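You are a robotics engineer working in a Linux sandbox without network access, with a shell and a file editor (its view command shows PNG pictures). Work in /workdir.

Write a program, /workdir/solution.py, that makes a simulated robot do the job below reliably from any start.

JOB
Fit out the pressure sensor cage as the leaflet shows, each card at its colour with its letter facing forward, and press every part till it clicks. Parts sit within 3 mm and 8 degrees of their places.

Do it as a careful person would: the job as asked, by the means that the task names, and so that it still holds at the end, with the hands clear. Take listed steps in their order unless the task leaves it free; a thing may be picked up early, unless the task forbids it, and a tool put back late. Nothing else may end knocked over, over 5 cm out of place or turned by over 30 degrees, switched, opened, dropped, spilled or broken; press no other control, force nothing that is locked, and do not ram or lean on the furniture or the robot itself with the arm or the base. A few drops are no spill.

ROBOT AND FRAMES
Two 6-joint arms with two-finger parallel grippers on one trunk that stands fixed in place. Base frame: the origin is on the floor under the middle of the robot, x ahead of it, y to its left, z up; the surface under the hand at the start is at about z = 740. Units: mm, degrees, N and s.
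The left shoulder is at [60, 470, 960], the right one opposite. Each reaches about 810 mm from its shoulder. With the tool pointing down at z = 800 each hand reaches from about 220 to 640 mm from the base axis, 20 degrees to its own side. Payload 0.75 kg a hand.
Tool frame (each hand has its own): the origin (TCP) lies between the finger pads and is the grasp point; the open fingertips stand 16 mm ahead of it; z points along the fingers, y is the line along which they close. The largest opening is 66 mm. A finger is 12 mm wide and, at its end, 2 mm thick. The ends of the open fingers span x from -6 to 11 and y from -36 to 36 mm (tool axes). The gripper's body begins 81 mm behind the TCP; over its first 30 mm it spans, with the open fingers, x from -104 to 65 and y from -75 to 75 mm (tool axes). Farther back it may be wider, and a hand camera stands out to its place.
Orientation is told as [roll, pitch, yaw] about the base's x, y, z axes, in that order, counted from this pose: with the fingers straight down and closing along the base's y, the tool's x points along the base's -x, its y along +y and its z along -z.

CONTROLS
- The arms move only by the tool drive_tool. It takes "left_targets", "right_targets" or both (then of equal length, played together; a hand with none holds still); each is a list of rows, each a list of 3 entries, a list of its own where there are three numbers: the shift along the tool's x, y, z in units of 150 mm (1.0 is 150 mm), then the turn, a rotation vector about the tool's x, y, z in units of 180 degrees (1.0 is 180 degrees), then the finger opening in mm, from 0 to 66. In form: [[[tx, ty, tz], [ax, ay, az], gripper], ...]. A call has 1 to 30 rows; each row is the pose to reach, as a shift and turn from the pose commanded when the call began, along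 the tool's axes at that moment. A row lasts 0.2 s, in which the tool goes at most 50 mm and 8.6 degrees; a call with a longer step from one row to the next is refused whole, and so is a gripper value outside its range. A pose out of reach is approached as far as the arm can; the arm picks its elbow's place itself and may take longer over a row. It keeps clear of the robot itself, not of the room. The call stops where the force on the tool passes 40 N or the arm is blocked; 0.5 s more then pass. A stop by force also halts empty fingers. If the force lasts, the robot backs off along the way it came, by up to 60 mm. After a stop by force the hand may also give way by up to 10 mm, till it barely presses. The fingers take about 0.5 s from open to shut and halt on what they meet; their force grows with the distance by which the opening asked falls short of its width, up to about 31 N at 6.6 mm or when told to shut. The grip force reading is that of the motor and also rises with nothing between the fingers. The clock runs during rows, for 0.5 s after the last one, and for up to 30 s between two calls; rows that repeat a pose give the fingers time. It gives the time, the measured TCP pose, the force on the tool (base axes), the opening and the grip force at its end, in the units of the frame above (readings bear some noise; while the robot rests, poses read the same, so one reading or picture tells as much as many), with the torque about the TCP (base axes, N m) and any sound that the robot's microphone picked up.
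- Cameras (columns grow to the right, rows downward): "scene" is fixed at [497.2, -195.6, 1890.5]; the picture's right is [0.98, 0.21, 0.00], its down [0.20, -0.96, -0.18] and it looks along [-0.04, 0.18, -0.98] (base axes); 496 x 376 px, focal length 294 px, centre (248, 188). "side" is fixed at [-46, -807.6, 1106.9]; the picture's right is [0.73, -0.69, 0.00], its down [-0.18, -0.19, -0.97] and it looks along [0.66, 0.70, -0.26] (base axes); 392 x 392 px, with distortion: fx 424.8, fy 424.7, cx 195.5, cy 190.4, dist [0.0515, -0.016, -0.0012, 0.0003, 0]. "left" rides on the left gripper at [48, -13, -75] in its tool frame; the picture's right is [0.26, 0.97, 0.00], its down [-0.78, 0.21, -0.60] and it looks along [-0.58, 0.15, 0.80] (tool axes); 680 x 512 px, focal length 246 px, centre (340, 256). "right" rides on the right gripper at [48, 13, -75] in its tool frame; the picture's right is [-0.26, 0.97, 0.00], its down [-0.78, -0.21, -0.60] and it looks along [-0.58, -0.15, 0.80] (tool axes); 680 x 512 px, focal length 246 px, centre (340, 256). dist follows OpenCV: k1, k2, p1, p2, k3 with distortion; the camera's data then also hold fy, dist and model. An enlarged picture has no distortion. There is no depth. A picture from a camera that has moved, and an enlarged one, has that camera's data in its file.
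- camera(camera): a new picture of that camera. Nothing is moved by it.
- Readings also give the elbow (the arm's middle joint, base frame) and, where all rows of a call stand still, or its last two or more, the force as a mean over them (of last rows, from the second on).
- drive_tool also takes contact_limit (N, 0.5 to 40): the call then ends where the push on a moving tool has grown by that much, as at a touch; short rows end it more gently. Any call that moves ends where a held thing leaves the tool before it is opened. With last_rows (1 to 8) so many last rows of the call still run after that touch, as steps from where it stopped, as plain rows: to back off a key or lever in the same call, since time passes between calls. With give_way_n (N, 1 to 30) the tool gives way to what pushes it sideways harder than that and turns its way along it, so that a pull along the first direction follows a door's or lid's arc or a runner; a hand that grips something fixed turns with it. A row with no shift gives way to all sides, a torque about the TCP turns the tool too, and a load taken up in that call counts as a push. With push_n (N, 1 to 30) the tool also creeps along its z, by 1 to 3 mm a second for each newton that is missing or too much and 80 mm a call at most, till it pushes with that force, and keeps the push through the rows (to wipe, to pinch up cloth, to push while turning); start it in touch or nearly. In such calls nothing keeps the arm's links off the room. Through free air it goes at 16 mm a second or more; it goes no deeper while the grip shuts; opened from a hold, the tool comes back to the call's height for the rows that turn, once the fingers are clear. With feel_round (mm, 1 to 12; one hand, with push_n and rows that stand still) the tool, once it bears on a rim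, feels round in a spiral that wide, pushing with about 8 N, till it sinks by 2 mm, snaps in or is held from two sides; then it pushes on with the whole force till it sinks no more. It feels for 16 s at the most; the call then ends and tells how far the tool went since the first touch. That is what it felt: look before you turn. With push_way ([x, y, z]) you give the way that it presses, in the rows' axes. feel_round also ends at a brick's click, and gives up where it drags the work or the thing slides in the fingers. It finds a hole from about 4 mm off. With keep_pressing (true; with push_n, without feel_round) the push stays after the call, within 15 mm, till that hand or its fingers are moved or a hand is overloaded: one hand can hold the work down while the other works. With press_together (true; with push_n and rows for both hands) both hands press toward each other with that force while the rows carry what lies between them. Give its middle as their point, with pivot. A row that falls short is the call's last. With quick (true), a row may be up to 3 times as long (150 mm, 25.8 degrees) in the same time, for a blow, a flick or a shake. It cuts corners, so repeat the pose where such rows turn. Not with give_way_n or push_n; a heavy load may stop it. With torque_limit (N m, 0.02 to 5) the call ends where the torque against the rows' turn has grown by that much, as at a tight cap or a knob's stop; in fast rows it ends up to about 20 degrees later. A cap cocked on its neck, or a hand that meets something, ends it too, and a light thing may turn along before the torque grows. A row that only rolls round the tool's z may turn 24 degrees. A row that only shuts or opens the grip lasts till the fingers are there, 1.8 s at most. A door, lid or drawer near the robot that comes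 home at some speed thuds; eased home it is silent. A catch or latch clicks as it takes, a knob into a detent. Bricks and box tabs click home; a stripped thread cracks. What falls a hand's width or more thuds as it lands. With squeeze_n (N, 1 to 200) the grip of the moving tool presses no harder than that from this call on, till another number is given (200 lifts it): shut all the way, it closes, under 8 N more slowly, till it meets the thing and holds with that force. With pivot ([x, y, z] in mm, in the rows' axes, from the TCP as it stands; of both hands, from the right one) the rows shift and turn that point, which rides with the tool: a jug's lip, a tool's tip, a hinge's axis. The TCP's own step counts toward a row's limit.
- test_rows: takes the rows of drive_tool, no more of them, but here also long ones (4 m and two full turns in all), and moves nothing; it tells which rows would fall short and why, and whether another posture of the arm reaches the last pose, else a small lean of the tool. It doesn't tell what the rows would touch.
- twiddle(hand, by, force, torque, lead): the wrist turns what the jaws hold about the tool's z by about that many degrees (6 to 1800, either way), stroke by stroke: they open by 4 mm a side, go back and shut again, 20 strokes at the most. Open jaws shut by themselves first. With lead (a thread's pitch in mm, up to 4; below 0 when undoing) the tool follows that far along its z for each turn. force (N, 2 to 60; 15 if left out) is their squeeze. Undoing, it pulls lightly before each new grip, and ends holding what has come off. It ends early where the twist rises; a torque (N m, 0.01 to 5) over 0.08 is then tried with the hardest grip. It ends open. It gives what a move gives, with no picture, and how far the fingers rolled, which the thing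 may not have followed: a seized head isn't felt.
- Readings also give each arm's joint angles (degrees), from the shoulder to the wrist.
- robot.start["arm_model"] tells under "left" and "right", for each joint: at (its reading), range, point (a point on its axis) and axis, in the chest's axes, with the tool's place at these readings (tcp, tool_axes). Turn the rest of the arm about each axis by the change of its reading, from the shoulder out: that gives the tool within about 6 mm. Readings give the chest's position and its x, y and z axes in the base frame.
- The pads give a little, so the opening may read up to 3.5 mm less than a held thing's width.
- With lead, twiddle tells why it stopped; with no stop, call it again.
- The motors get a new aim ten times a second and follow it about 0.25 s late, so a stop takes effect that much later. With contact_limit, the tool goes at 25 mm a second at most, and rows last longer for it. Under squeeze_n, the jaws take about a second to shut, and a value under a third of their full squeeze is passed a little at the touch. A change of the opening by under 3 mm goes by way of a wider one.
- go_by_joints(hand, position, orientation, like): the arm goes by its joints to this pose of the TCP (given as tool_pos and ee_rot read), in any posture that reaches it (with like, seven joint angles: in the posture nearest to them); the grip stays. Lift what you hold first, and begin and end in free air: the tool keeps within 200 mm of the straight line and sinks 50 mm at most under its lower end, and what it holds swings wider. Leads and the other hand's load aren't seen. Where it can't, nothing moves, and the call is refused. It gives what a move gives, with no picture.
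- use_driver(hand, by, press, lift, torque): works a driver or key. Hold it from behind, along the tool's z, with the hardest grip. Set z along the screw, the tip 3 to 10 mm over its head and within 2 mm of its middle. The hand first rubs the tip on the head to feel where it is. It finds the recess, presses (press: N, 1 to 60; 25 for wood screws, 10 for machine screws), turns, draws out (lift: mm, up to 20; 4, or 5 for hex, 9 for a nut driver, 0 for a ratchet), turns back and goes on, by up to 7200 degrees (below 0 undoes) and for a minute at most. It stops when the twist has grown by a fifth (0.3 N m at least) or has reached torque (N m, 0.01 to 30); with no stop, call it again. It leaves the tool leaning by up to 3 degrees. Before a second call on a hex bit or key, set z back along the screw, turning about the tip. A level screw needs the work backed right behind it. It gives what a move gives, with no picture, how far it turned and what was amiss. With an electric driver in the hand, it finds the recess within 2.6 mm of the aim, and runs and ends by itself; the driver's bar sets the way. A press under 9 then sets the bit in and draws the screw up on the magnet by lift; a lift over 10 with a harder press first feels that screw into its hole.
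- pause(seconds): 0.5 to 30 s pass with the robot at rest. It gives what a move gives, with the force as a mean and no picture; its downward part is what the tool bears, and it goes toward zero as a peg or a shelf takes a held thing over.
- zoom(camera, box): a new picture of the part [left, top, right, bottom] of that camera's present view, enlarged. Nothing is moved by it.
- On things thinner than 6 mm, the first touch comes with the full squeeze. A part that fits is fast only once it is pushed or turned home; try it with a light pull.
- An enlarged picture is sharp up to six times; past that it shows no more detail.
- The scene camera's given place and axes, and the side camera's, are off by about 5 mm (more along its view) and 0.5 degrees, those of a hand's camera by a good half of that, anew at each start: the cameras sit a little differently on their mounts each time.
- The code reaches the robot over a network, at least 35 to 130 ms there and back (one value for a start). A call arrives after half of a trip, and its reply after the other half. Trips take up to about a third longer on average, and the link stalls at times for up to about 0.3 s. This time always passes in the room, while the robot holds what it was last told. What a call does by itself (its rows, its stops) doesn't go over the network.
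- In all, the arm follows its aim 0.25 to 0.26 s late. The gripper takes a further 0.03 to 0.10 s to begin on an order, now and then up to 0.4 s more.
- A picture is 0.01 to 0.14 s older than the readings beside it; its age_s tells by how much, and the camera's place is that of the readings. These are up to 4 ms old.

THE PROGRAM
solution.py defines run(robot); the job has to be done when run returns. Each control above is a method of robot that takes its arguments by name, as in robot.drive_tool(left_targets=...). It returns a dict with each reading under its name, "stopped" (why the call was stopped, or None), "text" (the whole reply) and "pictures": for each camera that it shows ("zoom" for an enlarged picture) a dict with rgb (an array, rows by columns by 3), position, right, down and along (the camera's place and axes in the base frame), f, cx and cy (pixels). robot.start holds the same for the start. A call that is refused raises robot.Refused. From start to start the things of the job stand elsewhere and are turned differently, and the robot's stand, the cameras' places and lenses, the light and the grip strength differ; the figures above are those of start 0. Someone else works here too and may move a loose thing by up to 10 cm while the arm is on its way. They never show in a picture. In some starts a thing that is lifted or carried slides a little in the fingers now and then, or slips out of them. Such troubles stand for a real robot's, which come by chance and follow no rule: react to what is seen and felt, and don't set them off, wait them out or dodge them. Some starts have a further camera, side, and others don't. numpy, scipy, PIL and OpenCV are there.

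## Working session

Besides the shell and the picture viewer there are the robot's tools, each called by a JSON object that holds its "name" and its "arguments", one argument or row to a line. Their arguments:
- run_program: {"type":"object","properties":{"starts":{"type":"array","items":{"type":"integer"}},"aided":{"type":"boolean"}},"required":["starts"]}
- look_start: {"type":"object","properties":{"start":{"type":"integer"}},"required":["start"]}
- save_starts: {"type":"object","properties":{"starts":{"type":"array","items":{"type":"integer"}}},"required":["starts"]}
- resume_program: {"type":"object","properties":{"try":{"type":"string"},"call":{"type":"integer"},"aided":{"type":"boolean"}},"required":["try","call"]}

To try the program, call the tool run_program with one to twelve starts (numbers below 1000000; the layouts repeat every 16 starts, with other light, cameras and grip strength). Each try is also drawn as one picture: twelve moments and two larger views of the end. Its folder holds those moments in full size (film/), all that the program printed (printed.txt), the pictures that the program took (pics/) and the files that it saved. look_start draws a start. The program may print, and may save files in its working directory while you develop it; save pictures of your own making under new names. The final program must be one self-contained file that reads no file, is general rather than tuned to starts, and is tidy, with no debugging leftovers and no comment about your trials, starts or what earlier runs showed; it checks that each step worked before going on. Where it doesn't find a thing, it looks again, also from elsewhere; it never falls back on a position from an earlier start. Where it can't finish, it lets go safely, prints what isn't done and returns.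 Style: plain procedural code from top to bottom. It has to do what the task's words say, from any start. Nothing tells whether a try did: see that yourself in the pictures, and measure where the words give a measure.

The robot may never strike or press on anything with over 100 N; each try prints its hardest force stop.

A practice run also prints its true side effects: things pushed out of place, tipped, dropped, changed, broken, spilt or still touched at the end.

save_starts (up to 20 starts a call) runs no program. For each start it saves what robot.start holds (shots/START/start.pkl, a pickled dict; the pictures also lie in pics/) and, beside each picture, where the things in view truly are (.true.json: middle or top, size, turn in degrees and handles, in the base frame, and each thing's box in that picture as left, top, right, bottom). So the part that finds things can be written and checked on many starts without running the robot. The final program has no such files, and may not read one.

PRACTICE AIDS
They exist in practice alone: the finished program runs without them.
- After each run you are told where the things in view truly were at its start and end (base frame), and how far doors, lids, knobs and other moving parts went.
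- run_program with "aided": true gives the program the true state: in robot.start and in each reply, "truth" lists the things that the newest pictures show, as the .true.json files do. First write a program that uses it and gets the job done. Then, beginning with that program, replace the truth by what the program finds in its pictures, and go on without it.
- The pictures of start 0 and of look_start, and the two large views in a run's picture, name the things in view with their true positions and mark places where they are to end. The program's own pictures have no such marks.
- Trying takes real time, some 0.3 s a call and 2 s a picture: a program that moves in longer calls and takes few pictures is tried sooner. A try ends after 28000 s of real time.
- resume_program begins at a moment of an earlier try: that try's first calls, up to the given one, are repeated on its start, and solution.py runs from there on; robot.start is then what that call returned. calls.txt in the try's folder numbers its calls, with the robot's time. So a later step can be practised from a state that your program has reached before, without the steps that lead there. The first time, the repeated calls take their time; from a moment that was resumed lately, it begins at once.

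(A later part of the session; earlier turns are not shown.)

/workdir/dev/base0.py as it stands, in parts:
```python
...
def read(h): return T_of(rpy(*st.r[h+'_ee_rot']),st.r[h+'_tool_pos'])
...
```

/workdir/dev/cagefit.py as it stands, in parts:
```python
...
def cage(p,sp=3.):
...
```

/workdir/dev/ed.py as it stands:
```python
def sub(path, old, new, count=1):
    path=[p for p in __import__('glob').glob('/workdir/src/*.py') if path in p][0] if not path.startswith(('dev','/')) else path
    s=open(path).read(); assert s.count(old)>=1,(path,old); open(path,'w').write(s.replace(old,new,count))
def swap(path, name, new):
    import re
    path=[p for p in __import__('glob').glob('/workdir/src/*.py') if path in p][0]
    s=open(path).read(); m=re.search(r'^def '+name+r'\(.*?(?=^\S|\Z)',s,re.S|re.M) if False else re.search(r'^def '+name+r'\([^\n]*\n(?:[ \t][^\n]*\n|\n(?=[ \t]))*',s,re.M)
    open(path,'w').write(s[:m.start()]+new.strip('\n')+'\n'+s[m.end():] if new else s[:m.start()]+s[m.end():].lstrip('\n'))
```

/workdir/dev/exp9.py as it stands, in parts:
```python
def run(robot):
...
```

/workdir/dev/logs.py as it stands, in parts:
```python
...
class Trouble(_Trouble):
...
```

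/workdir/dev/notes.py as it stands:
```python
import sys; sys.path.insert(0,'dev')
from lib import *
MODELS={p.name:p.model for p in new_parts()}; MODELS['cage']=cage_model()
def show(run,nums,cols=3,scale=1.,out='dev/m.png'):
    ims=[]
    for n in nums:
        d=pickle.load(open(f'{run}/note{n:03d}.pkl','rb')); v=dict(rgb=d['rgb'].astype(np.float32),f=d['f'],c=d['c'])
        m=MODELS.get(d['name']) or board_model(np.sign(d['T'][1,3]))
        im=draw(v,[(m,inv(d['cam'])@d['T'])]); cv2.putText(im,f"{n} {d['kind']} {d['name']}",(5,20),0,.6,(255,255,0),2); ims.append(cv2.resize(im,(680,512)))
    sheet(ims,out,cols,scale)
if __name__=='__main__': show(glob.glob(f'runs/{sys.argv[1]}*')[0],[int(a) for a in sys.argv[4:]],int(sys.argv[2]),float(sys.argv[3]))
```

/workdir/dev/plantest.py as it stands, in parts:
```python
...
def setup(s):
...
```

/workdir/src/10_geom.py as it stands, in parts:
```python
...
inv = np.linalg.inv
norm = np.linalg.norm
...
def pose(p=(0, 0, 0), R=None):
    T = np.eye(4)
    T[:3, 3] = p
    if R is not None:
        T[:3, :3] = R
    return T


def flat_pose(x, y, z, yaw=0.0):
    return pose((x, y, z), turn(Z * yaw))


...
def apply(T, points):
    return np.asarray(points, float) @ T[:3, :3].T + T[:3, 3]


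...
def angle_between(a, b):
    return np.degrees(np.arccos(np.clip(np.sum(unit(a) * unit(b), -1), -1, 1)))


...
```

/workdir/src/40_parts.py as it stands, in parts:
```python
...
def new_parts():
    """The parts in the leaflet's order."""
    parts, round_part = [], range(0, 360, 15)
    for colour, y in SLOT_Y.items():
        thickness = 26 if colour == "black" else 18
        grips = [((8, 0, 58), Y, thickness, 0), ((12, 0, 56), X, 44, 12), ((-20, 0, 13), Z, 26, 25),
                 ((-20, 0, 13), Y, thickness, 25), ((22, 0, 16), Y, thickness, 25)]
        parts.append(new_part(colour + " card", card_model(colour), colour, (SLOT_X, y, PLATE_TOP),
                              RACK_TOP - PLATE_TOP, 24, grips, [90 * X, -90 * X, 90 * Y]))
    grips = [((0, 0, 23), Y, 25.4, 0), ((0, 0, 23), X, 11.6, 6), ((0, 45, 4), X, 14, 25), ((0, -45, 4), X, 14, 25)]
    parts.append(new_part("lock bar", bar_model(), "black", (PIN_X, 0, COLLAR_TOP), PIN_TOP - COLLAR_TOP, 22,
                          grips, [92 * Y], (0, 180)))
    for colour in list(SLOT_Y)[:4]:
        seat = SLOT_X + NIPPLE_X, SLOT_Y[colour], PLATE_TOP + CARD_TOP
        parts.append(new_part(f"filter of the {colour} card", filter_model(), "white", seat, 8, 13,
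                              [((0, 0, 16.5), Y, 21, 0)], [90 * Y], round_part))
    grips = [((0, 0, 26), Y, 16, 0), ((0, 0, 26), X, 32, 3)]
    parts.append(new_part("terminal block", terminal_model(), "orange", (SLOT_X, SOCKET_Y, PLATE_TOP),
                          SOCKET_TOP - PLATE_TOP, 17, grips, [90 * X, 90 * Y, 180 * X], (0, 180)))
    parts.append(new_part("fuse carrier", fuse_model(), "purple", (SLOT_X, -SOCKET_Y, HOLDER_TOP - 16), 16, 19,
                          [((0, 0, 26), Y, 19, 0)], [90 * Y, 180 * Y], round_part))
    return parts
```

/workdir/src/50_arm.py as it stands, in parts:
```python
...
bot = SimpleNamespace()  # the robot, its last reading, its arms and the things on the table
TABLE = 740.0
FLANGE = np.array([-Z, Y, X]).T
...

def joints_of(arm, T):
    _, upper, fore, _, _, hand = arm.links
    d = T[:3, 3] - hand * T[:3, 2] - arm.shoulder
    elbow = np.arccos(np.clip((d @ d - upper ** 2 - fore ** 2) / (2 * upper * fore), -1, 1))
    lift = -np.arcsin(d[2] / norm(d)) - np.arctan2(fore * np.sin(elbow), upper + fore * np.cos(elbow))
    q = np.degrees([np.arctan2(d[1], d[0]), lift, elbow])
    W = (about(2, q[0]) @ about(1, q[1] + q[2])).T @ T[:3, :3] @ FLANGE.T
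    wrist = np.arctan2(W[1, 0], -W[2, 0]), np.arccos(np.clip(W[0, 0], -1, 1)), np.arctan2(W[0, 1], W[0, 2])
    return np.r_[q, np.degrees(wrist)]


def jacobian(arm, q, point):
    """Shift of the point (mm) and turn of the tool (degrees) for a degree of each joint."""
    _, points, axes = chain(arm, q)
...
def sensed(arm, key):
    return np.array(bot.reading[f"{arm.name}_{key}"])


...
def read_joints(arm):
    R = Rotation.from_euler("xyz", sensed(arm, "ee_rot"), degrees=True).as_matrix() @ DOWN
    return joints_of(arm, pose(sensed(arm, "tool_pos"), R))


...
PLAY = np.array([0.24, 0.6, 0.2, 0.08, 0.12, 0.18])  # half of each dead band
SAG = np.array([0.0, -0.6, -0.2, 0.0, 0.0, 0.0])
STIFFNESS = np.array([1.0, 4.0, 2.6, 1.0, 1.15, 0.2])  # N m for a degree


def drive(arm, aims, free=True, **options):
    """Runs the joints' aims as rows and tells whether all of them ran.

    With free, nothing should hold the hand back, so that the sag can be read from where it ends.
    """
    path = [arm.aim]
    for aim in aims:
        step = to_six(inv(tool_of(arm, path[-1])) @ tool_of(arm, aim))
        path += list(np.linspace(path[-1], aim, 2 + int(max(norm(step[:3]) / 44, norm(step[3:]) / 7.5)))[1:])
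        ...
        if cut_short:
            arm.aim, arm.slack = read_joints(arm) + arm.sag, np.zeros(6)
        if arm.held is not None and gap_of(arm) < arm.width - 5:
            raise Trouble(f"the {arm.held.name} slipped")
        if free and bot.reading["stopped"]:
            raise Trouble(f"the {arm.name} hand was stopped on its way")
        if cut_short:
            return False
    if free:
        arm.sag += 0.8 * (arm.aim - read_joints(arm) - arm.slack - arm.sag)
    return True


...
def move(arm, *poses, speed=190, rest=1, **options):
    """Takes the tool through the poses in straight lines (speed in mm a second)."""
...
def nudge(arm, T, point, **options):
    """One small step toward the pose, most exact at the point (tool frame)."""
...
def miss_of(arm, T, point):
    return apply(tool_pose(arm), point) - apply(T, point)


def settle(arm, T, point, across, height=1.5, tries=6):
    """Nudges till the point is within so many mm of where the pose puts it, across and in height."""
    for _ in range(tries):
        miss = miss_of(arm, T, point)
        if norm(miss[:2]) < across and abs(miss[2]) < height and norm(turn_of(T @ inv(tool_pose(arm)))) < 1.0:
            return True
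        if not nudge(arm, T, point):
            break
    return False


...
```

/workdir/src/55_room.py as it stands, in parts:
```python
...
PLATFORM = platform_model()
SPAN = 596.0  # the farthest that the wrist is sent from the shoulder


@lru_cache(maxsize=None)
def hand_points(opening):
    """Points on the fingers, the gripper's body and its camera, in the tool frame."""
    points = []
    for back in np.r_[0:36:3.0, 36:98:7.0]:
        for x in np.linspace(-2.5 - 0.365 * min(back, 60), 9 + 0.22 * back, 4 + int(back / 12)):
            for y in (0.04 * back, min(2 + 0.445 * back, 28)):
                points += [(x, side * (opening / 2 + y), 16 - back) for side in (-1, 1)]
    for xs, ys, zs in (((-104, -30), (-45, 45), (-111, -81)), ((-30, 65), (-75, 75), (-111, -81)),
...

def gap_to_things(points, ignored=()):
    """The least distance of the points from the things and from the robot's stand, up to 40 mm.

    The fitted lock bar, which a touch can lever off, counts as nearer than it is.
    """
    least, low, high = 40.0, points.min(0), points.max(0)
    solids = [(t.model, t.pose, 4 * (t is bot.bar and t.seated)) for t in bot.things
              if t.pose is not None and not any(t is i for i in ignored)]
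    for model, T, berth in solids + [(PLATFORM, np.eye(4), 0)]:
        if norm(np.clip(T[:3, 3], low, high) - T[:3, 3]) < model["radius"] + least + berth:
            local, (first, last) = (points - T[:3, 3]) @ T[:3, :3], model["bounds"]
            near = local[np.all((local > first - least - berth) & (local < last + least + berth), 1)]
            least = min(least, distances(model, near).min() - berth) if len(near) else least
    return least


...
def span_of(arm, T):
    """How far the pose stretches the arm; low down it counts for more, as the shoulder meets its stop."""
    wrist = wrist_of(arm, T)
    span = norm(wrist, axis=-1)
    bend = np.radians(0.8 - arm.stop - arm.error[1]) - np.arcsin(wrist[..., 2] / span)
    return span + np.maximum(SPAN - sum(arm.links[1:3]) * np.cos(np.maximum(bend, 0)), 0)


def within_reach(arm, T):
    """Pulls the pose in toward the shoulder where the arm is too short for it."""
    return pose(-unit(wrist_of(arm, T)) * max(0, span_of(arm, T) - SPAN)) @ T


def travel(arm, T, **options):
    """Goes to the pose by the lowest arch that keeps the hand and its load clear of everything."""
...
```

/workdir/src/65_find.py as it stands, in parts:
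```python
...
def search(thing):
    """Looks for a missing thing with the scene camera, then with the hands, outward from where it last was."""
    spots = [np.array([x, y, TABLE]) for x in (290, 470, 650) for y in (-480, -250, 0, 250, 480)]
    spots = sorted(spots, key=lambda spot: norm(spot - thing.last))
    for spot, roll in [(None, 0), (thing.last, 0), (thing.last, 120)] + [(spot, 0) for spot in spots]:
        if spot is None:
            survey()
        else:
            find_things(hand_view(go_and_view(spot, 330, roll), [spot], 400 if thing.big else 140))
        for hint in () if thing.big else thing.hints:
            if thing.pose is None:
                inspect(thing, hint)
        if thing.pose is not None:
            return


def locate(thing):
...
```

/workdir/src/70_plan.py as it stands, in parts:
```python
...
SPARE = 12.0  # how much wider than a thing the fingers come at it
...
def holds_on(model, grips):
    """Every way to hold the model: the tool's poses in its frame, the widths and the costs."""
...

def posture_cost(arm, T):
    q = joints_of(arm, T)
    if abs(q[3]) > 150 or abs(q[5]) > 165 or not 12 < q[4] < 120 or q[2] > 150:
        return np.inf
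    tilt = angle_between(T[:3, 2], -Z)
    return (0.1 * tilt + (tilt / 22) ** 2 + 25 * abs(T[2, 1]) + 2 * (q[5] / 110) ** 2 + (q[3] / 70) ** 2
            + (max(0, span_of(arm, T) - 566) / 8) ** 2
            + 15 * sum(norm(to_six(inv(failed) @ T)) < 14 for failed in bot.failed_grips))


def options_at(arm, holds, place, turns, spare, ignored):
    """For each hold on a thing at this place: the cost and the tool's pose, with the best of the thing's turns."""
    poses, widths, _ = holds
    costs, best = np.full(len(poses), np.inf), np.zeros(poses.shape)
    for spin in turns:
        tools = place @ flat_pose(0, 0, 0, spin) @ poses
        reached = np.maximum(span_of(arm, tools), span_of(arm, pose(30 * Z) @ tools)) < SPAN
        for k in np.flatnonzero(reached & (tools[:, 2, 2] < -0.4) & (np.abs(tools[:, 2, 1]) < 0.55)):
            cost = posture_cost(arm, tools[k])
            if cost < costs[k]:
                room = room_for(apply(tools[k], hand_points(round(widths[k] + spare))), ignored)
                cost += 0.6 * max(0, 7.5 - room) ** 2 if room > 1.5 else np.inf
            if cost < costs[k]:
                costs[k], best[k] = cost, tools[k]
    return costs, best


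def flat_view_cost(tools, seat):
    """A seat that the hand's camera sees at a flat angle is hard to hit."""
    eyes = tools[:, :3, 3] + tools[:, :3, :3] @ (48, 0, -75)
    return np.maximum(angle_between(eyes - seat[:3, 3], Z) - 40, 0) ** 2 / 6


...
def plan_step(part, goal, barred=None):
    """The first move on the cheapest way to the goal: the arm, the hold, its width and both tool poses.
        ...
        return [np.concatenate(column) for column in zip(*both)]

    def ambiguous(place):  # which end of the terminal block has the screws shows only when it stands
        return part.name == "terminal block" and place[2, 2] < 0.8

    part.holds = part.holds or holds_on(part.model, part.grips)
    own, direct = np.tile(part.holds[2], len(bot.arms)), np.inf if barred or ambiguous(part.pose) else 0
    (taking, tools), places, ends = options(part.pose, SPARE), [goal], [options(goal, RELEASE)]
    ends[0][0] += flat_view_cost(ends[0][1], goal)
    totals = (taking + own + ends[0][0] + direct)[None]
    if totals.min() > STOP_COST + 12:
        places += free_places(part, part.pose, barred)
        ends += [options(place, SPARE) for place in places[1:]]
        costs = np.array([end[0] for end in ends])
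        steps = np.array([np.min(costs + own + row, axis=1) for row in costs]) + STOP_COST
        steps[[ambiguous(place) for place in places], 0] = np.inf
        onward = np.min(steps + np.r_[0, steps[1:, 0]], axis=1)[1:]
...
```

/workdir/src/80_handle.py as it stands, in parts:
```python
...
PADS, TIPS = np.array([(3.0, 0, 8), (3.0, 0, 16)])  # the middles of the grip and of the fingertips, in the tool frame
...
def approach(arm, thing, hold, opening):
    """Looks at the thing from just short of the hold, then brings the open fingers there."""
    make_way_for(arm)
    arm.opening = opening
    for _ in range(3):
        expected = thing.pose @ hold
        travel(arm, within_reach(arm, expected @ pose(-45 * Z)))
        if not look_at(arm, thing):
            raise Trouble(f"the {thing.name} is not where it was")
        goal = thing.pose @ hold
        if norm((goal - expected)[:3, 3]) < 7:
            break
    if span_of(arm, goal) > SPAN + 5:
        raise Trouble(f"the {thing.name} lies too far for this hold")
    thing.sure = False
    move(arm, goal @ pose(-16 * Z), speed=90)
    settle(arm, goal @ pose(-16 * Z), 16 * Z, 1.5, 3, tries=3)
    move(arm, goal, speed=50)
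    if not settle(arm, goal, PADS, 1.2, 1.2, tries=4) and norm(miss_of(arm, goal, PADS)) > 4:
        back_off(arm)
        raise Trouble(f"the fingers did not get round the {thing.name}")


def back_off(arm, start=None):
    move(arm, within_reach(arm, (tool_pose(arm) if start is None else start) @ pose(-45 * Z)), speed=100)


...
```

```bash
cd /workdir && awk '$1>=425 && $1<=456' runs/028_start59/log.txt | cut -c1-190 | tail -22; echo; awk '$1>=1160 && $1<=1200' runs/028_start59/log.txt | cut -c1-190 | tail -24
```

```text
 441.9     . r move/travel 24 [ 676.5 -241.9  818.4] F [-0.7 -0.6  1.8] w 23.3 
 441.9 #63 look lock bar share 0.94 moved [-0.2 -0.   1.   0.2  0.4 -0. ] at [ 702.7 -246.2  747.3] up 1.0
 443.2     . r move/approach 3 [ 690.3 -240.   800.1] F [-8.3 -2.5  7.5] w 23.4 
 443.9     . r nudge/settle 1 [ 690.8 -240.   799.7] F [-8.  -0.8 12.2] w 23.3 
 444.7     . r nudge/settle 1 [ 691.7 -240.   799.5] F [-8.7 -1.3 18.2] w 23.3 
 445.4     . r nudge/settle 1 [ 692.2 -240.4  799.3] F [-5.1  0.3 18.6] w 22.9 
 446.8     . r move/approach 4 [ 703.8 -240.   797.9] F [-13.1  -0.6  26.1] w 23.3 
 447.7     . r nudge/settle 1 [ 704.6 -240.2  797.3] F [-7.3  1.  34.2] w 23.3 
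 447.7   ! drive_tool stopped in row 1 (right hand): the force on the tool passed its limit at 45 N (the readings are from after the
 448.9 TROUBLE the right hand was stopped on its way
 448.9     . r nudge/settle 1 [ 704.5 -239.4  799.9] F [-5.1 -1.8  1.4] w 23.4 
 455.0     . r move/travel 24 [ 645.6 -276.5  891.3] F [ 5.4  1.  -1.4] w 65.9 
 455.0 #64 inspect lock bar share 0.68 moved [16.   0.6  0.1 -0.1 -0.9  0. ] at [ 718.7 -245.6  747.4] up 1.0

1178.2     . r move/travel 9 [ 429.2 -217.8  808.7] F [1.1 0.6 1.4] w 33.0 
1178.2 #142 look filter of the blue card share 0.92 moved [-0.3  0.5  0.5  0.3 -0.5 -0.1] at [ 448.9 -208.5  751.9] up -0.01
1179.5     . r move/approach 3 [ 429.1 -218.3  782.1] F [-1.9 -0.9  0.5] w 33.0 
1180.2     . r nudge/settle 1 [ 427.9 -216.9  781. ] F [1.2 0.8 0.1] w 33.0 
1181.2     . r nudge/settle 1 [ 422.6 -216.1  779. ] F [ 1.1  0.8 -1.7] w 33.0 
1182.4     . r move/approach 3 [ 426.8 -217.2  767.4] F [-15.7  -9.8  19.6] w 32.7 
1183.1     . r nudge/settle 1 [ 429.1 -215.7  767.4] F [-19.8  -9.6  24.4] w 32.7 
1183.9     . r nudge/settle 1 [ 429.7 -215.4  767.3] F [-21.3 -12.   28.2] w 32.0 
1183.9   ! drive_tool stopped in row 1 (right hand): the force on the tool passed its limit at 40 N (the readings are from after the
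1184.8 TROUBLE the right hand was stopped on its way
1184.8     . r nudge/settle 1 [ 430.5 -214.7  768.1] F [ 0.  -0.3  0.3] w 33.2 
1187.8     . r move/travel 12 [ 399.5 -201.6  906.3] F [-0.2  0.1 -2.4] w 66.0 
1187.8 #143 inspect filter of the blue card share 0.86 moved [ 0.6 -0.1  0.1 -0.  -0.1  0.2] at [ 449.6 -208.6  752.1] up -0.01
1187.8   INSPECTED filter of the blue card (array([ 436., -218.,  752.]), array([-1.  , -0.  , -0.01]))
1187.8 == filter of the blue card right cost 55 final True w 21 tilts 30 65 to [351. -33.] (84s, real 1754)
```

```bash
cd /workdir && python dev/notes.py 028_start59 2 0.8 63 64 142 143; grep "== lock" runs/028_start59/log.txt | head -4
```

```text
 424.4 == lock bar right cost 61 final False w 11.6 tilts 31 35 to [ 270. -293.] (11s, real 521)
 460.4 == lock bar right cost 71 final False w 11.6 tilts 42 45 to [ 270. -292.] (11s, real 561)
 507.3 == lock bar right cost 6 final True w 25.4 tilts 10 11 to [299.   8.] (5s, real 603)
1481.4 == lock bar right cost 9 final True w 25.4 tilts 16 16 to [297.   7.] (7s, real 2295)
```

View /workdir/dev/m.png

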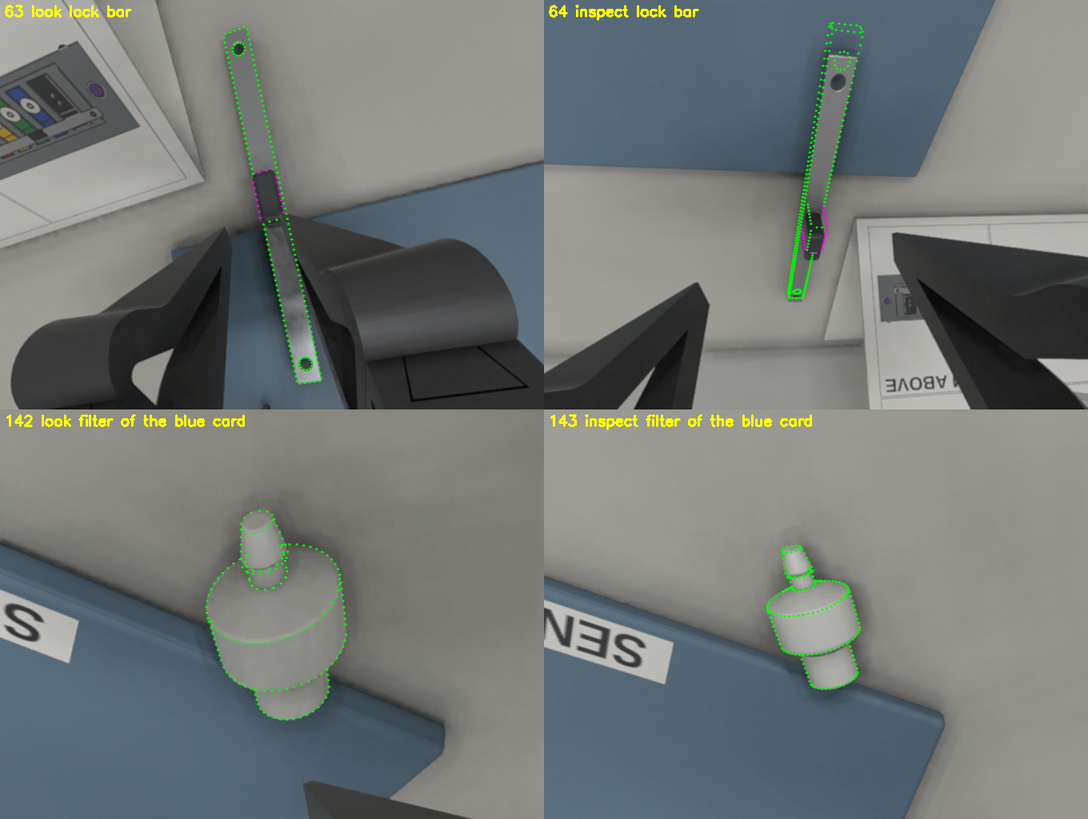

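```bash
cd /workdir && awk '$1>=1462 && $1<=1500' runs/028_start56/log.txt | cut -c1-190 | tail -16; python - <<'EOF'
import glob,re,numpy as np
# force readings in free nudges/moves of normal runs
F=[]
for f in glob.glob('/workdir/runs/027*/log.txt')+glob.glob('/workdir/runs/026*/log.txt'):
    for l in open(f):
        m=re.search(r'\. [lr] (nudge/settle|move/approach) \d+ \[.*?\] F \[(.*?)\]',l)
        if m: F.append([float(x) for x in m[2].split()])
F=np.array(F); n=np.linalg.norm(F,axis=1); print(len(F),np.percentile(n,[50,90,95,99,100]), np.percentile(F[:,2],[1,50,90,99,100]))
print(F[n>8])
EOF
```

```text
1479.2     . r move/travel 22 [ 222.2 -515.2  984.3] F [ 0.7 -0.8 -0.1] w 66.0 
1479.2   ! drive_tool stopped in row 18 (left hand): the force on the tool passed its limit at 40 N (the readings are from after the
1483.6 TROUBLE the left hand was stopped on its way
1483.6     . l move/travel 18 [538.1  44.2 762.1] F [ 3.7 -3.5  0.7] w 33.4 
1483.6 == filter of the green card left cost 78 final True w 21 tilts 33 61 to [340.  51.] (80s, real 2045)
782 [1.97357503 5.60606158 6.40661871 7.28468159 8.83968325] [-2.2    0.6    1.5    2.119  2.7  ]
[[-8.3 -2.7  1.4]]
```

```bash
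cd /workdir && grep -n " l [a-z_]*/\|==\|TROUBLE\|INSPECTED" runs/028_start56/log.txt | awk -F: '{print $2}' | awk '$1>=1380 && $1<=1540' | cut -c1-150 | head -30; grep -n "147[0-9]\.\|148[0-9]\." runs/028_start56/calls.txt | cut -c1-200 | head
```

```text
1381.7     . l rub/rub 12 [342.6  82.  848.8] F [-0.3  1.6  3.6] w 19.6 miss [-0.16  1.54 -1.   -0.35]
1382.4     . l dip/enter 1 [342.8  82.1 846.3] F [ 1.4 -0.9  2. ] w 19.6 miss [-0.13  1.77 -3.52 -0.5 ]
1383.4     . l push/press_home 2 [343.2  82.7 841.5] F [ 2.2 -1.9 13.6] w 19.6 miss [-0.36  2.38 -8.39 -1.07]
1384.3     . l push/leave_in_seat 2 [343.2  82.7 841.6] F [ 0.3 -2.4  4.3] w 19.6 
1385.6     . l set_opening/let_go 2 [342.7  83.2 839.2] F [ 0.5 -1.2  0.5] w 34.7 
1386.9     . l move/back_off 4 [316.2  57.5 861.8] F [-0.4  4.3  1.2] w 34.7 
1391.4     . l move/travel 11 [322.1  42.2 886.1] F [ 2.7 -5.2 -0.6] w 3.1 
1392.9     . l move/approach 4 [320.5  50.9 853.6] F [ 0.  -0.3  0.5] w 3.1 
1393.7     . l nudge/settle 1 [319.6  49.4 848.6] F [-0.5 -0.2  1. ] w 3.1 
1394.4     . l nudge/settle 1 [317.4  51.2 847. ] F [-1.5  2.  -0.4] w 3.1 
1395.1     . l nudge/settle 1 [317.6  50.8 845. ] F [-1.3  3.2  0.7] w 3.1 
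1396.3     . l move/approach 3 [320.2  47.7 834.4] F [-0.6 -1.6  1.4] w 3.1 
1397.0     . l nudge/settle 1 [318.7  50.  831.6] F [-0.1 -0.1  0.3] w 3.1 
1398.0     . l push/thumb 2 [318.4  50.5 829.9] F [ 4.3 -8.9 25.3] w 3.1 
1399.1     . l push/thumb 2 [318.4  50.5 830.2] F [ 0.3 -0.7  2. ] w 3.1 
1400.4     . l move/back_off 4 [318.3  51.1 872.9] F [ 0.  -0.1 -1.3] w 3.1 
1403.6     . l move/travel 13 [ 220.4  521.7 1013.5] F [ 0.4 -0.4 -1.7] w 3.1 
1407.2   INSPECTED filter of the green card (array([ 657., -430.,  757.]), array([0.01, 0.01, 1.  ]))
1407.2 == filter of the green card right cost 5 final True w 21 tilts 11 10 to [352.  59.] (15s, real 1822)
1428.2 TROUBLE the filter of the green card slipped
1444.3   INSPECTED filter of the green card (array([568.,  -5., 752.]), array([-1.,  0., -0.]))
1444.3 == filter of the green card left cost 63 final True w 21 tilts 33 61 to [340.  51.] (85s, real 1947)
1483.6 TROUBLE the left hand was stopped on its way
1483.6     . l move/travel 18 [538.1  44.2 762.1] F [ 3.7 -3.5  0.7] w 33.4 
1483.6 == filter of the green card left cost 78 final True w 21 tilts 33 61 to [340.  51.] (80s, real 2045)
1515.0     . l move/travel 4 [550.2  22.3 795.7] F [-3.8  4.1  0.6] w 32.8 
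1516.2     . l move/approach 3 [555.3   7.3 774.2] F [-4.1  3.7  0.7] w 32.8 
1516.9     . l nudge/settle 1 [557.7   6.1 776.9] F [-2.3  0.6 -0.5] w 32.8 
1518.1     . l move/approach 3 [561.5   1.3 763.4] F [-4.9  3.8  0.3] w 32.8 
1518.8     . l nudge/settle 1 [563.5  -0.3 764.9] F [-3.7  3.6  0.5] w 32.8 
1013:1013 1479.2 s drive_tool
1014:1014 1483.6 s drive_tool
```

```bash
cd /workdir && for f in runs/02[3-8]*/log.txt; do grep -H "== " $f | awk '{for(i=1;i<=NF;i++) if($i=="tilts" && $(i+2)>42) print}' | sed -E 's/runs\/(0..)_start([0-9]+)\/log.txt: */\1\/\2 /; s/\(.*//' ; done | cut -c1-130 | head -50; python - <<'EOF'
import glob,re,numpy as np
F=[]
for f in glob.glob('/workdir/runs/02[467]*/log.txt'):
    G=[]
    for l in open(f):
        m=re.search(r'\. [lr] (move/travel|move/back_off|move/take) \d+ \[.*?\] F \[(.*?)\]',l)
        if m: G.append([float(x) for x in m[2].split()])
    if G:
        G=np.array(G); n=np.linalg.norm(G,axis=1); print(f[-20:-8],len(G),np.percentile(n,[50,99,100]).round(1), np.percentile(G[:,2],[0,50,99,100]).round(1))
EOF
```

```text
024/32 512.3 == terminal block right cost 133 final False w 16 tilts 39 50 to [ 310. -308.] 
024/32 549.1 == terminal block right cost 72 final False w 16 tilts 44 45 to [445.  -4.] 
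024/32 607.2 == terminal block right cost 140 final False w 16 tilts 35 55 to [ 311. -309.] 
024/32 659.9 == terminal block right cost 77 final False w 16 tilts 34 55 to [445.  -5.] 
024/32 715.3 == terminal block right cost 139 final False w 16 tilts 35 55 to [ 311. -309.] 
024/32 765.2 == terminal block right cost 73 final False w 16 tilts 44 45 to [445.  -4.] 
024/32 793.2 == terminal block right cost 73 final False w 16 tilts 40 50 to [445.  -4.] 
024/32 854.6 == terminal block right cost 140 final False w 16 tilts 35 55 to [ 311. -309.] 
024/32 904.9 == terminal block right cost 75 final False w 16 tilts 34 55 to [445.  -5.] 
024/41 648.2 == terminal block left cost 31 final True w 16 tilts 40 48 to [349. 125.] 
024/45 630.8 == fuse carrier right cost 40 final True w 19 tilts 41 48 to [ 352. -160.] 
026/50 365.1 == lock bar right cost 59 final False w 25.4 tilts 43 45 to [ 278. -325.] 
026/50 620.6 == filter of the green card right cost 31 final True w 21 tilts 36 55 to [362. -36.] 
026/50 742.8 == fuse carrier right cost 41 final True w 19 tilts 40 50 to [ 358. -157.] 
026/54 104.2 == terminal block right cost 76 final False w 32 tilts 45 45 to [ 326. -315.] 
027/55 588.8 == terminal block right cost 80 final False w 16 tilts 45 45 to [445.  -4.] 
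027/67 362.8 == filter of the yellow card right cost 65 final False w 21 tilts 50 50 to [446.  -4.] 
027/67 450.5 == filter of the green card right cost 32 final True w 21 tilts 29 60 to [361.  38.] 
027/70 291.8 == green card left cost 56 final True w 44 tilts 30 60 to [360. -27.] 
027/70 654.4 == terminal block right cost 90 final False w 32 tilts 36 55 to [470.  -9.] 
027/70 748.1 == fuse carrier right cost 54 final True w 19 tilts 35 54 to [ 353. -177.] 
028/56 141.3 == red card left cost 50 final True w 44 tilts 25 65 to [359. 121.] 
028/56 263.6 == yellow card left cost 55 final True w 44 tilts 25 65 to [359.  90.] 
028/56 492.9 == blue card left cost 104 final False w 44 tilts 37 55 to [362. 304.] 
028/56 639.5 == blue card right cost 46 final True w 44 tilts 24 65 to [356.  20.] 
028/56 783.1 == lock bar right cost 60 final False w 25.4 tilts 42 45 to [ 324. -293.] 
028/56 820.5 == lock bar right cost 63 final False w 25.4 tilts 41 45 to [ 323. -277.] 
028/56 1175.8 == filter of the red card right cost 32 final True w 21 tilts 25 65 to [338. 130.] 
028/56 1259.0 == filter of the yellow card left cost 107 final False w 21 tilts 21 55 to [339. 296.] 
028/56 1326.8 == filter of the yellow card left cost 34 final True w 21 tilts 30 60 to [342.  94.] 
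028/56 1444.3 == filter of the green card left cost 63 final True w 21 tilts 33 61 to [340.  51.] 
028/56 1483.6 == filter of the green card left cost 78 final True w 21 tilts 33 61 to [340.  51.] 
028/58 245.5 == yellow card left cost 113 final False w 44 tilts 41 55 to [362. 304.] 
028/58 374.2 == green card left cost 88 final False w 44 tilts 34 55 to [362. 304.] 
028/58 481.1 == blue card left cost 88 final False w 44 tilts 25 65 to [361. 297.] 
028/58 1577.8 == filter of the blue card right cost 30 final True w 21 tilts 26 65 to [361. -18.] 
028/59 246.4 == yellow card left cost 53 final True w 44 tilts 25 65 to [343.  57.] 
028/59 460.4 == lock bar right cost 71 final False w 11.6 tilts 42 45 to [ 270. -292.] 
028/59 728.9 == filter of the yellow card left cost 30 final True w 21 tilts 39 51 to [335.  35.] 
028/59 802.8 == filter of the green card right cost 59 final True w 21 tilts 29 64 to [342.  -3.] 
028/59 858.1 == filter of the green card right cost 63 final False w 21 tilts 36 55 to [ 295. -266.] 
028/59 1098.5 == filter of the blue card right cost 33 final True w 21 tilts 25 65 to [351. -33.] 
028/59 1145.8 == filter of the blue card right cost 54 final True w 21 tilts 29 65 to [351. -33.] 
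028/59 1187.8 == filter of the blue card right cost 55 final True w 21 tilts 30 65 to [351. -33.] 
028/59 1227.6 == filter of the blue card right cost 69 final True w 21 tilts 29 65 to [351. -33.] 
028/59 1270.3 == filter of the blue card right cost 83 final True w 21 tilts 28 65 to [351. -33.] 
028/59 1373.1 == filter of the blue card right cost 29 final True w 21 tilts 25 65 to [349. -31.] 
028/59 1431.2 == filter of the blue card right cost 31 final True w 21 tilts 24 65 to [351. -33.] 
028/59 1662.1 == terminal block left cost 84 final False w 32 tilts 35 55 to [345. 291.] 
028/60 322.5 == yellow card right cost 60 final True w 44 tilts 40 50 to [352. -20.] 
/027_start52 111 [2.5 6.3 6.9] [-3.  -0.3  1.5  1.7]
/027_start49 100 [2.7 7.4 7.9] [-3.4 -0.4  1.4  1.7]
/027_start70 129 [2.6 6.5 6.5] [-3.7 -0.3  1.7  1.8]
/024_start41 118 [2.6 6.1 6.4] [-3.  -0.4  1.4  1.4]
/027_start67 114 [2.6 7.3 7.5] [-3.1 -0.3  2.   2. ]
/026_start50 127 [2.3 6.3 6.4] [-2.9 -0.5  1.8  1.9]
/027_start53 129 [2.4 5.8 7.4] [-2.7 -0.4  1.4  1.7]
/024_start45 118 [3.  7.6 8. ] [-3.5 -0.4  1.6  1.8]
/026_start48 132 [2.4 6.6 6.8] [-2.8 -0.4  1.7  2.3]
/024_start32 166 [2.5 6.4 7.3] [-3.1 -0.1  2.9  3.9]
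/026_start51 115 [3.  6.9 7.7] [-3.  -0.4  1.2  1.3]
/026_start54 151 [ 2.8  6.4 12.1] [-2.7 -0.6  1.6  1.8]
/024_start34 122 [2.8 7.  7.2] [-2.7 -0.2  1.8  2.1]
/027_start55 113 [2.9 7.1 7.7] [-2.9 -0.4  1.9  2. ]
```

```bash
cd /workdir && cat dev/ed.py && cp -r src dev/src_028 && cat > /tmp/e1.py <<'EOF'
exec(open('dev/ed.py').read())
swap('50_', 'joints_of', '''def joints_of(arm, T):
    """The joint angles for a pose, or for each of many."""
    _, upper, fore, _, _, hand = arm.links
    d = T[..., :3, 3] - hand * T[..., :3, 2] - arm.shoulder
    span, heading = norm(d, axis=-1), np.arctan2(d[..., 1], d[..., 0])
    elbow = np.arccos(np.clip((span ** 2 - upper ** 2 - fore ** 2) / (2 * upper * fore), -1, 1))
    lift = -np.arcsin(d[..., 2] / span) - np.arctan2(fore * np.sin(elbow), upper + fore * np.cos(elbow))
    W = Rotation.from_euler("yz", -np.stack([lift + elbow, heading], -1)).inv().inv().as_matrix()
    W = Rotation.from_euler("zy", -np.stack([heading, lift + elbow], -1)).as_matrix() @ T[..., :3, :3] @ FLANGE.T
    wrist = (np.arctan2(W[..., 1, 0], -W[..., 2, 0]), np.arccos(np.clip(W[..., 0, 0], -1, 1)),
             np.arctan2(W[..., 0, 1], W[..., 0, 2]))
    return np.degrees(np.stack([heading, lift, elbow, *wrist], -1))
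'''.replace('''    W = Rotation.from_euler("yz", -np.stack([lift + elbow, heading], -1)).inv().inv().as_matrix()\n''',''))

sub('50_', '''SAG = np.array([0.0, -0.6, -0.2, 0.0, 0.0, 0.0])
''', '''SAG, SAG_RANGE = np.array([(0.0, -0.6, -0.2, 0.0, 0.0, 0.0), (0.4, 0.9, 0.8, 0.4, 0.4, 0.5)])
''')
sub('50_', '''def drive(arm, aims, free=True, **options):''', '''def touching(arm):
    """Whether the hand feels more force than the joints' friction accounts for."""
    force = sensed(arm, "wrist_force")
    return force[2] > 6 or norm(force) > 12.5


def learn_sag(arm):
    """Reads the sag of a hand at rest; beyond its range, it is the robot's own aim that has changed."""
    seen = arm.sag + 0.8 * (arm.aim - read_joints(arm) - arm.slack - arm.sag)
    arm.sag = np.clip(seen, SAG - SAG_RANGE, SAG + SAG_RANGE)
    arm.aim = arm.aim - (seen - arm.sag)


def drive(arm, aims, free=True, **options):''')
sub('50_', '''    if free:
        arm.sag += 0.8 * (arm.aim - read_joints(arm) - arm.slack - arm.sag)
''', '''    if free and not touching(arm):
        learn_sag(arm)
''')
sub('50_', '''        if not nudge(arm, T, point):
            break''', '''        if touching(arm) or not nudge(arm, T, point):
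            break''')

sub('55_', '''    The fitted lock bar, which a touch can lever off, counts as nearer than it is.
''', '''    The fitted lock bar, which a touch can lever off, and the stand, which the robot shuns, count as nearer than they are.
''')
sub('55_', '[(PLATFORM, np.eye(4), 0)]', '[(PLATFORM, np.eye(4), 15)]')

swap('70_', 'posture_cost', '''def posture_costs(arm, tools):
    """How awkward each of the tool's poses is; without end where the arm can't come to it."""
    q, tilt, span = joints_of(arm, tools), angle_between(tools[:, :3, 2], -Z), span_of(arm, tools)
    twist, pitch, roll = np.abs(q[:, 3:]).T
    cost = (0.1 * tilt + (tilt / 22) ** 2 + 25 * np.abs(tools[:, 2, 1]) + 2 * (roll / 110) ** 2 + (twist / 70) ** 2
            + (np.maximum(span - 566, 0) / 8) ** 2)
    for failed in bot.failed_grips:
        near = norm(tools[:, :3, 3] - failed[:3, 3], axis=1) < 20
        cost += 25 * near * (angle_between(tools[:, :3, 2], failed[:3, 2]) < 14)
    reached = (np.maximum(span, span_of(arm, pose(30 * Z) @ tools)) < SPAN) & (q[:, 2] < 150)
    reached &= (twist < 150) & (pitch > 12) & (pitch < 120) & (roll < 165) & (tilt < 66.5) & (np.abs(tools[:, 2, 1]) < 0.55)
    return np.where(reached, cost, np.inf)


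def room_cost(room):
    return np.where(room > 1.5, 0.6 * np.maximum(7.5 - room, 0) ** 2, np.inf)
''')
swap('70_', 'options_at', '''def options_at(arm, holds, place, turns, spare, ignored):
    """For each hold on a thing at this place: the cost and the tool's pose, with the best of the thing's turns."""
    count, openings = len(holds[0]), np.tile(holds[1], len(turns)) + spare
    tools = np.vstack([place @ flat_pose(0, 0, 0, spin) @ holds[0] for spin in turns])
    over_table = np.min(tools[:, 2, :3] @ hand_points(0)[:32].T, 1) - np.abs(tools[:, 2, 1]) * openings / 2 + tools[:, 2, 3] - TABLE
    postures = posture_costs(arm, tools)
    least = postures + room_cost(over_table)
    costs, best = np.full(count, np.inf), np.zeros((count, 4, 4))
    for k in np.argsort(least)[:np.isfinite(least).sum()]:
        if least[k] < costs[k % count]:
            gap = gap_to_things(apply(tools[k], swept_points(round(openings[k]))), ignored)
            cost = postures[k] + room_cost(min(over_table[k], gap - 1))
            if cost < costs[k % count]:
                costs[k % count], best[k % count] = cost, tools[k]
    return costs, best
''')
swap('70_', 'flat_view_cost', '''def seat_costs(tools, seat):
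    """A seat is hard to hit with a hand that leans far, or whose camera sees it at a flat angle."""
    eyes = tools[:, :3, 3] + tools[:, :3, :3] @ (48, 0, -75)
    return (np.maximum(angle_between(eyes - seat[:3, 3], Z) - 40, 0) ** 2 / 6
            + np.maximum(angle_between(tools[:, :3, 2], -Z) - 50, 0) ** 2 / 9)
''')
sub('70_', 'flat_view_cost(ends', 'seat_costs(ends')
sub('55_', '''def gap_to_things(''', '''@lru_cache(maxsize=None)
def swept_points(opening):
    """The hand's points, and those of its body where it stands before it comes at a thing."""
    points = hand_points(opening)
    return np.vstack([points, points[points[:, 2] < -80][::2] - BACK_OFF * Z])


def gap_to_things(''')
sub('55_', '''SPAN = 596.0  # the farthest that the wrist is sent from the shoulder
''', '''SPAN = 596.0  # the farthest that the wrist is sent from the shoulder
BACK_OFF = 45.0  # how far behind a hold the hand comes and goes
''')
sub('80_', 'travel(arm, within_reach(arm, expected @ pose(-45 * Z)))', 'travel(arm, within_reach(arm, expected @ pose(-BACK_OFF * Z)))')
sub('80_', '@ pose(-45 * Z)), speed=100)', '@ pose(-BACK_OFF * Z)), speed=100)')
sub('80_', '''    move(arm, goal @ pose(-16 * Z), speed=90)
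    settle(arm, goal @ pose(-16 * Z), 16 * Z, 1.5, 3, tries=3)
    move(arm, goal, speed=50)
    if not settle(arm, goal, PADS, 1.2, 1.2, tries=4) and norm(miss_of(arm, goal, PADS)) > 4:
        back_off(arm)
        raise Trouble(f"the fingers did not get round the {thing.name}")
''', '''    for short, across, height in ((27, 2.5, 4), (15, 1.5, 3), (0, 1.2, 1.2)):
        T, point = goal @ pose(-short * Z), TIPS if short else PADS
        move(arm, T, speed=60)
        settle(arm, T, point, across, height, tries=4)
        if norm(miss_of(arm, T, point)) > (2.5 if touching(arm) else 4 + short / 5):
            back_off(arm)
            raise Trouble(f"the fingers did not get round the {thing.name}")
''')
sub('40_', '''[((0, 0, 26), Y, 19, 0)], [90 * Y, 180 * Y]''', '''[((0, 0, 26), Y, 19, 0), ((0, 0, 22), Y, 19, 4)], [90 * Y, 180 * Y]''')
sub('65_', '''        if thing.pose is None:
            search(thing)
        if thing.pose is not None and not thing.sure:
''', '''        if thing.pose is None:
            search(thing)
        if thing.pose is None:
            break
        if not thing.sure:
''')
EOF
python /tmp/e1.py; grep -n "posture_cost\b\|flat_view" src/*.py dev/logs.py dev/plantest.py; cat dev/plantest.py; cat dev/lib.py
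```

```text
def sub(path, old, new, count=1):
    path=[p for p in __import__('glob').glob('/workdir/src/*.py') if path in p][0] if not path.startswith(('dev','/')) else path
    s=open(path).read(); assert s.count(old)>=1,(path,old); open(path,'w').write(s.replace(old,new,count))
def swap(path, name, new):
    import re
    path=[p for p in __import__('glob').glob('/workdir/src/*.py') if path in p][0]
    s=open(path).read(); m=re.search(r'^def '+name+r'\(.*?(?=^\S|\Z)',s,re.S|re.M) if False else re.search(r'^def '+name+r'\([^\n]*\n(?:[ \t][^\n]*\n|\n(?=[ \t]))*',s,re.M)
    open(path,'w').write(s[:m.start()]+new.strip('\n')+'\n'+s[m.end():] if new else s[:m.start()]+s[m.end():].lstrip('\n'))
exec(open('dev/lib.py').read())
def setup(s):
    st=pickle.load(open(f'shots/{s}/start.pkl','rb')); set_up(SimpleNamespace(start=st))
    tr=json.load(open(f'shots/{s}/pics/000_scene.true.json'))['things']
    def P(t): return flat_pose(*t['centre'][:2],t['foot_top_z'][0],t['yaw']+90)
    for a in bot.arms: a.error[1]=.5
    for t in tr:
        if t['name']=='parts board': bot.boards[int(t['centre'][1]<0)].pose=P(t)
        elif t['name']=='sensor cage': bot.work=flat_pose(335,np.clip(.7*t['centre'][1],-45,45),740); bot.cage.pose=bot.work
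        else:
            key=t['name'].split()[0].replace('line','filter'); p=[p for p in bot.parts if p.name.startswith(key) and p.pose is None][0]; p.pose=P(t)
            if t['tilt']>45: p.pose=flat_pose(*t['centre'][:2],t['foot_top_z'][0],t['yaw'])@p.rests[1]; p.pose[:2,3]+=(np.array(t['centre'])-middle_of(p))[:2]
def one(s):
    setup(s); out=f'L{s}:'
    for p in bot.parts:
        if p.pose is not None and in_the_way(p,p.pose): out+=f' (aside {p.name[:3]})'; st=plan_step(p,bot.work@p.seat,in_the_way); p.pose=p.pose if st is None else st.end@inv(st.hold); out+=' NONE'*(st is None)
    for p in bot.parts:
        if p.pose is None: continue
        out+=f' {p.name[:3]}'
        for k in range(4):
            t=time.time(); st=plan_step(p,bot.cage.pose@p.seat)
            if st is None: out+=f' NONE{p.pose[:3,3].round()}'; break
            if st.cost>15: out+=f"[{st.arm.name[0]}{st.cost:.0f} t{angle_between(st.start[:3,2],-Z):.0f}/{angle_between(st.end[:3,2],-Z):.0f}"+(f' {time.time()-t:.0f}s'*(time.time()-t>8))+']'
            p.pose=st.end@inv(st.hold)
            if st.final: break
        p.pose=bot.cage.pose@p.seat; p.seated=True
    return out
if __name__=='__main__':
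    from multiprocessing import Pool
    setup(0); print([a.stop for a in bot.arms])
    [print(x,flush=True) for x in Pool(2).imap(one,[int(a) for a in sys.argv[1:]] or range(16))]
import glob,json,pickle,os,sys,time
_here='/workdir/dev'
for _f in sorted(glob.glob(_here+'/../src/[0-9]*.py')): exec(compile(open(_f).read(),_f,'exec'))
from PIL import Image
np.set_printoptions(precision=2,suppress=True,linewidth=170)
def loadpic(f):
    d=json.load(open(f[:-4]+'.json')); d={k:(np.array(v) if isinstance(v,list) else v) for k,v in d.items()}
    d['rgb']=np.array(Image.open(f).convert('RGB')); return d
def campose(p):
    R=Rotation.from_matrix(np.stack([p['right'],p['down'],p['along']],1)).as_matrix(); return pose(p['position'],R)
def rpy(r): return Rotation.from_euler('xyz',r,degrees=True).as_matrix()@DOWN
def draw(view,items,others=(),s=1,gamma=.7):
    im=(255*(view['rgb']/255)**gamma).astype(np.uint8)
    im=cv2.resize(im,None,fx=s,fy=s,interpolation=cv2.INTER_CUBIC)
    for k,(m,T) in enumerate(items):
        _,px,n,hue,w=visible_edges(view,m,T,[o for j,o in enumerate(items) if j!=k]+list(others))
        for (u,v),hh in zip((px+.5)*s-.5,hue):
            cv2.circle(im,(int(round(u*16)),int(round(v*16))),14,(255,0,255) if hh.any() else (0,255,0),-1,cv2.LINE_AA,4)
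    return im
def sheet(ims,out='dev/m.png',cols=3,scale=1):
    h=max(i.shape[0] for i in ims); w=max(i.shape[1] for i in ims)
    W=Image.new('RGB',(w*min(cols,len(ims)),h*((len(ims)+cols-1)//cols)))
    for k,i in enumerate(ims): W.paste(Image.fromarray(i),(k%cols*w,k//cols*h))
    W.resize((int(W.width*scale),int(W.height*scale)),Image.LANCZOS).save(out)
def shots(run):
    out=[]
    for tag,r,p,c in pickle.load(open(f'{run}/log.pkl','rb')):
        if 'left_tool_pos' in r: last=r
        if tag=='cam': hand=list(p)[0]
        if p: out.append(dict(file=f"{run}/pics/{r['files'][0]}",hand=hand,kind=list(p)[0],r=last,cmd=c[hand] if hand in c else None,truth=r.get('truth')))
    return out
```

```bash
cd /workdir && nproc && time OMP_NUM_THREADS=1 timeout 550 python dev/plantest.py 2>&1 | cut -c1-260
```

```text
2
[np.float64(-8.76975701384444), np.float64(-8.774760733554047)]
L0: (aside fil) (aside fus) red yel gre blu bla[l16 t10/10] loc fil fil fil fil ter[r59 t15/15][l21 t15/15] fus
L1: red yel[l20 t20/20] gre blu[l17 t15/15] bla[l27 t30/30] loc fil fil fil fil ter[r59 t15/15][l19 t20/20] fus
L2: (aside fil) (aside ter) NONE red yel[l20 t20/20] gre blu[l17 t15/15] bla[l50 t40/40 12s] loc[r57 t35/35] fil fil fil fil[r80 t10/10 11s][r34 t40/50] ter NONE[396.  -1. 740.] fus[r57 t40/50 27s]
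L3: red yel gre blu bla loc fil fil fil[r81 t0/0 11s][r36 t40/50] fil[r62 t50/50] ter[r61 t15/15][l21 t15/15] fus[r18 t20/20 13s]
L4: red yel gre blu bla[l16 t5/5] loc fil fil fil fil ter[r59 t15/15][l21 t15/15] fus
L5: red yel[l19 t15/15] gre[l15 t5/5] blu[l17 t15/15] bla[l55 t20/20 13s][r17 t15/15] loc[r62 t25/25] fil fil fil fil ter[r60 t10/10][l19 t20/20] fus
L6: red yel[l19 t15/15] gre blu[l17 t15/15] bla[l22 t25/25] loc fil fil fil[r23 t40/40] fil ter[r144 t25/65 10s][r60 t15/15][l19 t20/20] fus[r93 t0/0 27s][r42 t65/25 16s]
L7: red yel[l17 t10/10] gre blu[l16 t10/10] bla[l59 t25/25 12s][l20 t20/20] loc fil fil fil fil ter[r121 t50/50][r59 t10/10][l19 t20/20] fus
L8: red yel gre blu bla[l52 t20/20 12s] loc[r49 t35/35] fil fil fil fil ter[r59 t15/15][l21 t15/15] fus
L9: red yel gre blu bla[l67 t15/15 13s][l19 t10/10] loc fil fil fil fil ter[r145 t25/65 10s][r61 t15/15][l21 t15/15] fus
L10: (aside fil) red yel gre blu bla[l71 t30/30 12s][l16 t15/15] loc fil fil fil fil ter[r61 t15/15][l22 t15/15] fus
L11: (aside fil) red yel[l16 t5/5] gre blu bla[l20 t20/20] loc[r64 t40/40] fil fil fil fil ter[r59 t15/15][l21 t20/20] fus
L12: (aside loc) (aside fil) red yel[l19 t15/15] gre[l16 t10/10] blu[l18 t15/15] bla[l25 t30/30] loc fil[r30 t40/40] fil fil fil ter[r100 t50/50][l30 t10/10] fus
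L13: red yel[l19 t15/15] gre blu[l17 t15/15] bla[l62 t35/35 12s][r17 t15/15] loc[r52 t35/35] fil fil fil fil ter[r60 t10/10][l19 t20/20] fus[r57 t33/60 28s]
L14: red yel[l19 t15/15] gre blu[l17 t15/15] bla[l25 t25/25] loc fil fil fil fil ter[r60 t10/10][l19 t20/20] fus
L15: red yel[l19 t15/15] gre blu[l17 t15/15] bla[l25 t30/30] loc[r66 t40/40] fil[r19 t35/35] fil fil fil ter[r60 t15/15][l19 t20/20] fus
real	8m25.101s
user	16m1.492s
sys	0m0.388s
```

```bash
cd /workdir && cat > /tmp/p1.py <<'EOF'
__name__='x'; exec(open('dev/plantest.py').read())
import cProfile,pstats
setup(2)
p=bot.parts[9]; print(p.pose.round(2), [ (t.name,t.pose[:3,3].round()) for t in bot.parts if t.pose is not None and norm(t.pose[:3,3]-p.pose[:3,3])<120])
p.holds=holds_on(p.model,p.grips); print(len(p.holds[0]))
for arm in bot.arms:
    c,T=options_at(arm,p.holds,p.pose,p.turns,SPARE,[p]); k=np.argsort(c)[:5]; print(arm.name,np.isfinite(c).sum(),c[k],angle_between(T[k,:3,2],-Z))
    c,T=options_at(arm,p.holds,p.pose,p.turns,SPARE,bot.things); k=np.argsort(c)[:5]; print(arm.name,np.isfinite(c).sum(),c[k],angle_between(T[k,:3,2],-Z))
p=bot.parts[10]
cProfile.run('st=plan_step(p,bot.cage.pose@p.seat)','/tmp/prof'); pstats.Stats('/tmp/prof').sort_stats('tottime').print_stats(8)
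EOF
OMP_NUM_THREADS=1 python /tmp/p1.py | cut -c1-200
```

```text
[[   0.     -0.02    1.    652.3 ]
 [   0.      1.      0.02 -518.29]
 [  -1.      0.      0.    748.5 ]
 [   0.      0.      0.      1.  ]] [('filter of the blue card', array([ 652., -518.,  748.]))]
432
left 0 [inf inf inf inf inf] [90. 90. 90. 90. 90.]
left 0 [inf inf inf inf inf] [90. 90. 90. 90. 90.]
right 24 [6.7  6.7  7.26 7.26 9.78] [10. 10. 15. 15. 20.]
right 24 [6.7  6.7  7.26 7.26 9.78] [10. 10. 15. 15. 20.]
Wed Dec 23 02:55:48 2026    /tmp/prof

         5455215 function calls in 7.827 seconds

   Ordered by: internal time
   List reduced from 131 to 8 due to restriction <8>

   ncalls  tottime  percall  cumtime  percall filename:lineno(function)
   340013    2.920    0.000    2.920    0.000 {method 'reduce' of 'numpy.ufunc' objects}
    12427    1.269    0.000    4.451    0.000 /workdir/dev/../src/20_model.py:73(distances)
     8090    1.182    0.000    7.425    0.001 /workdir/dev/../src/55_room.py:32(gap_to_things)
     8954    0.110    0.000    0.111    0.000 /workdir/dev/../src/10_geom.py:49(apply)
```

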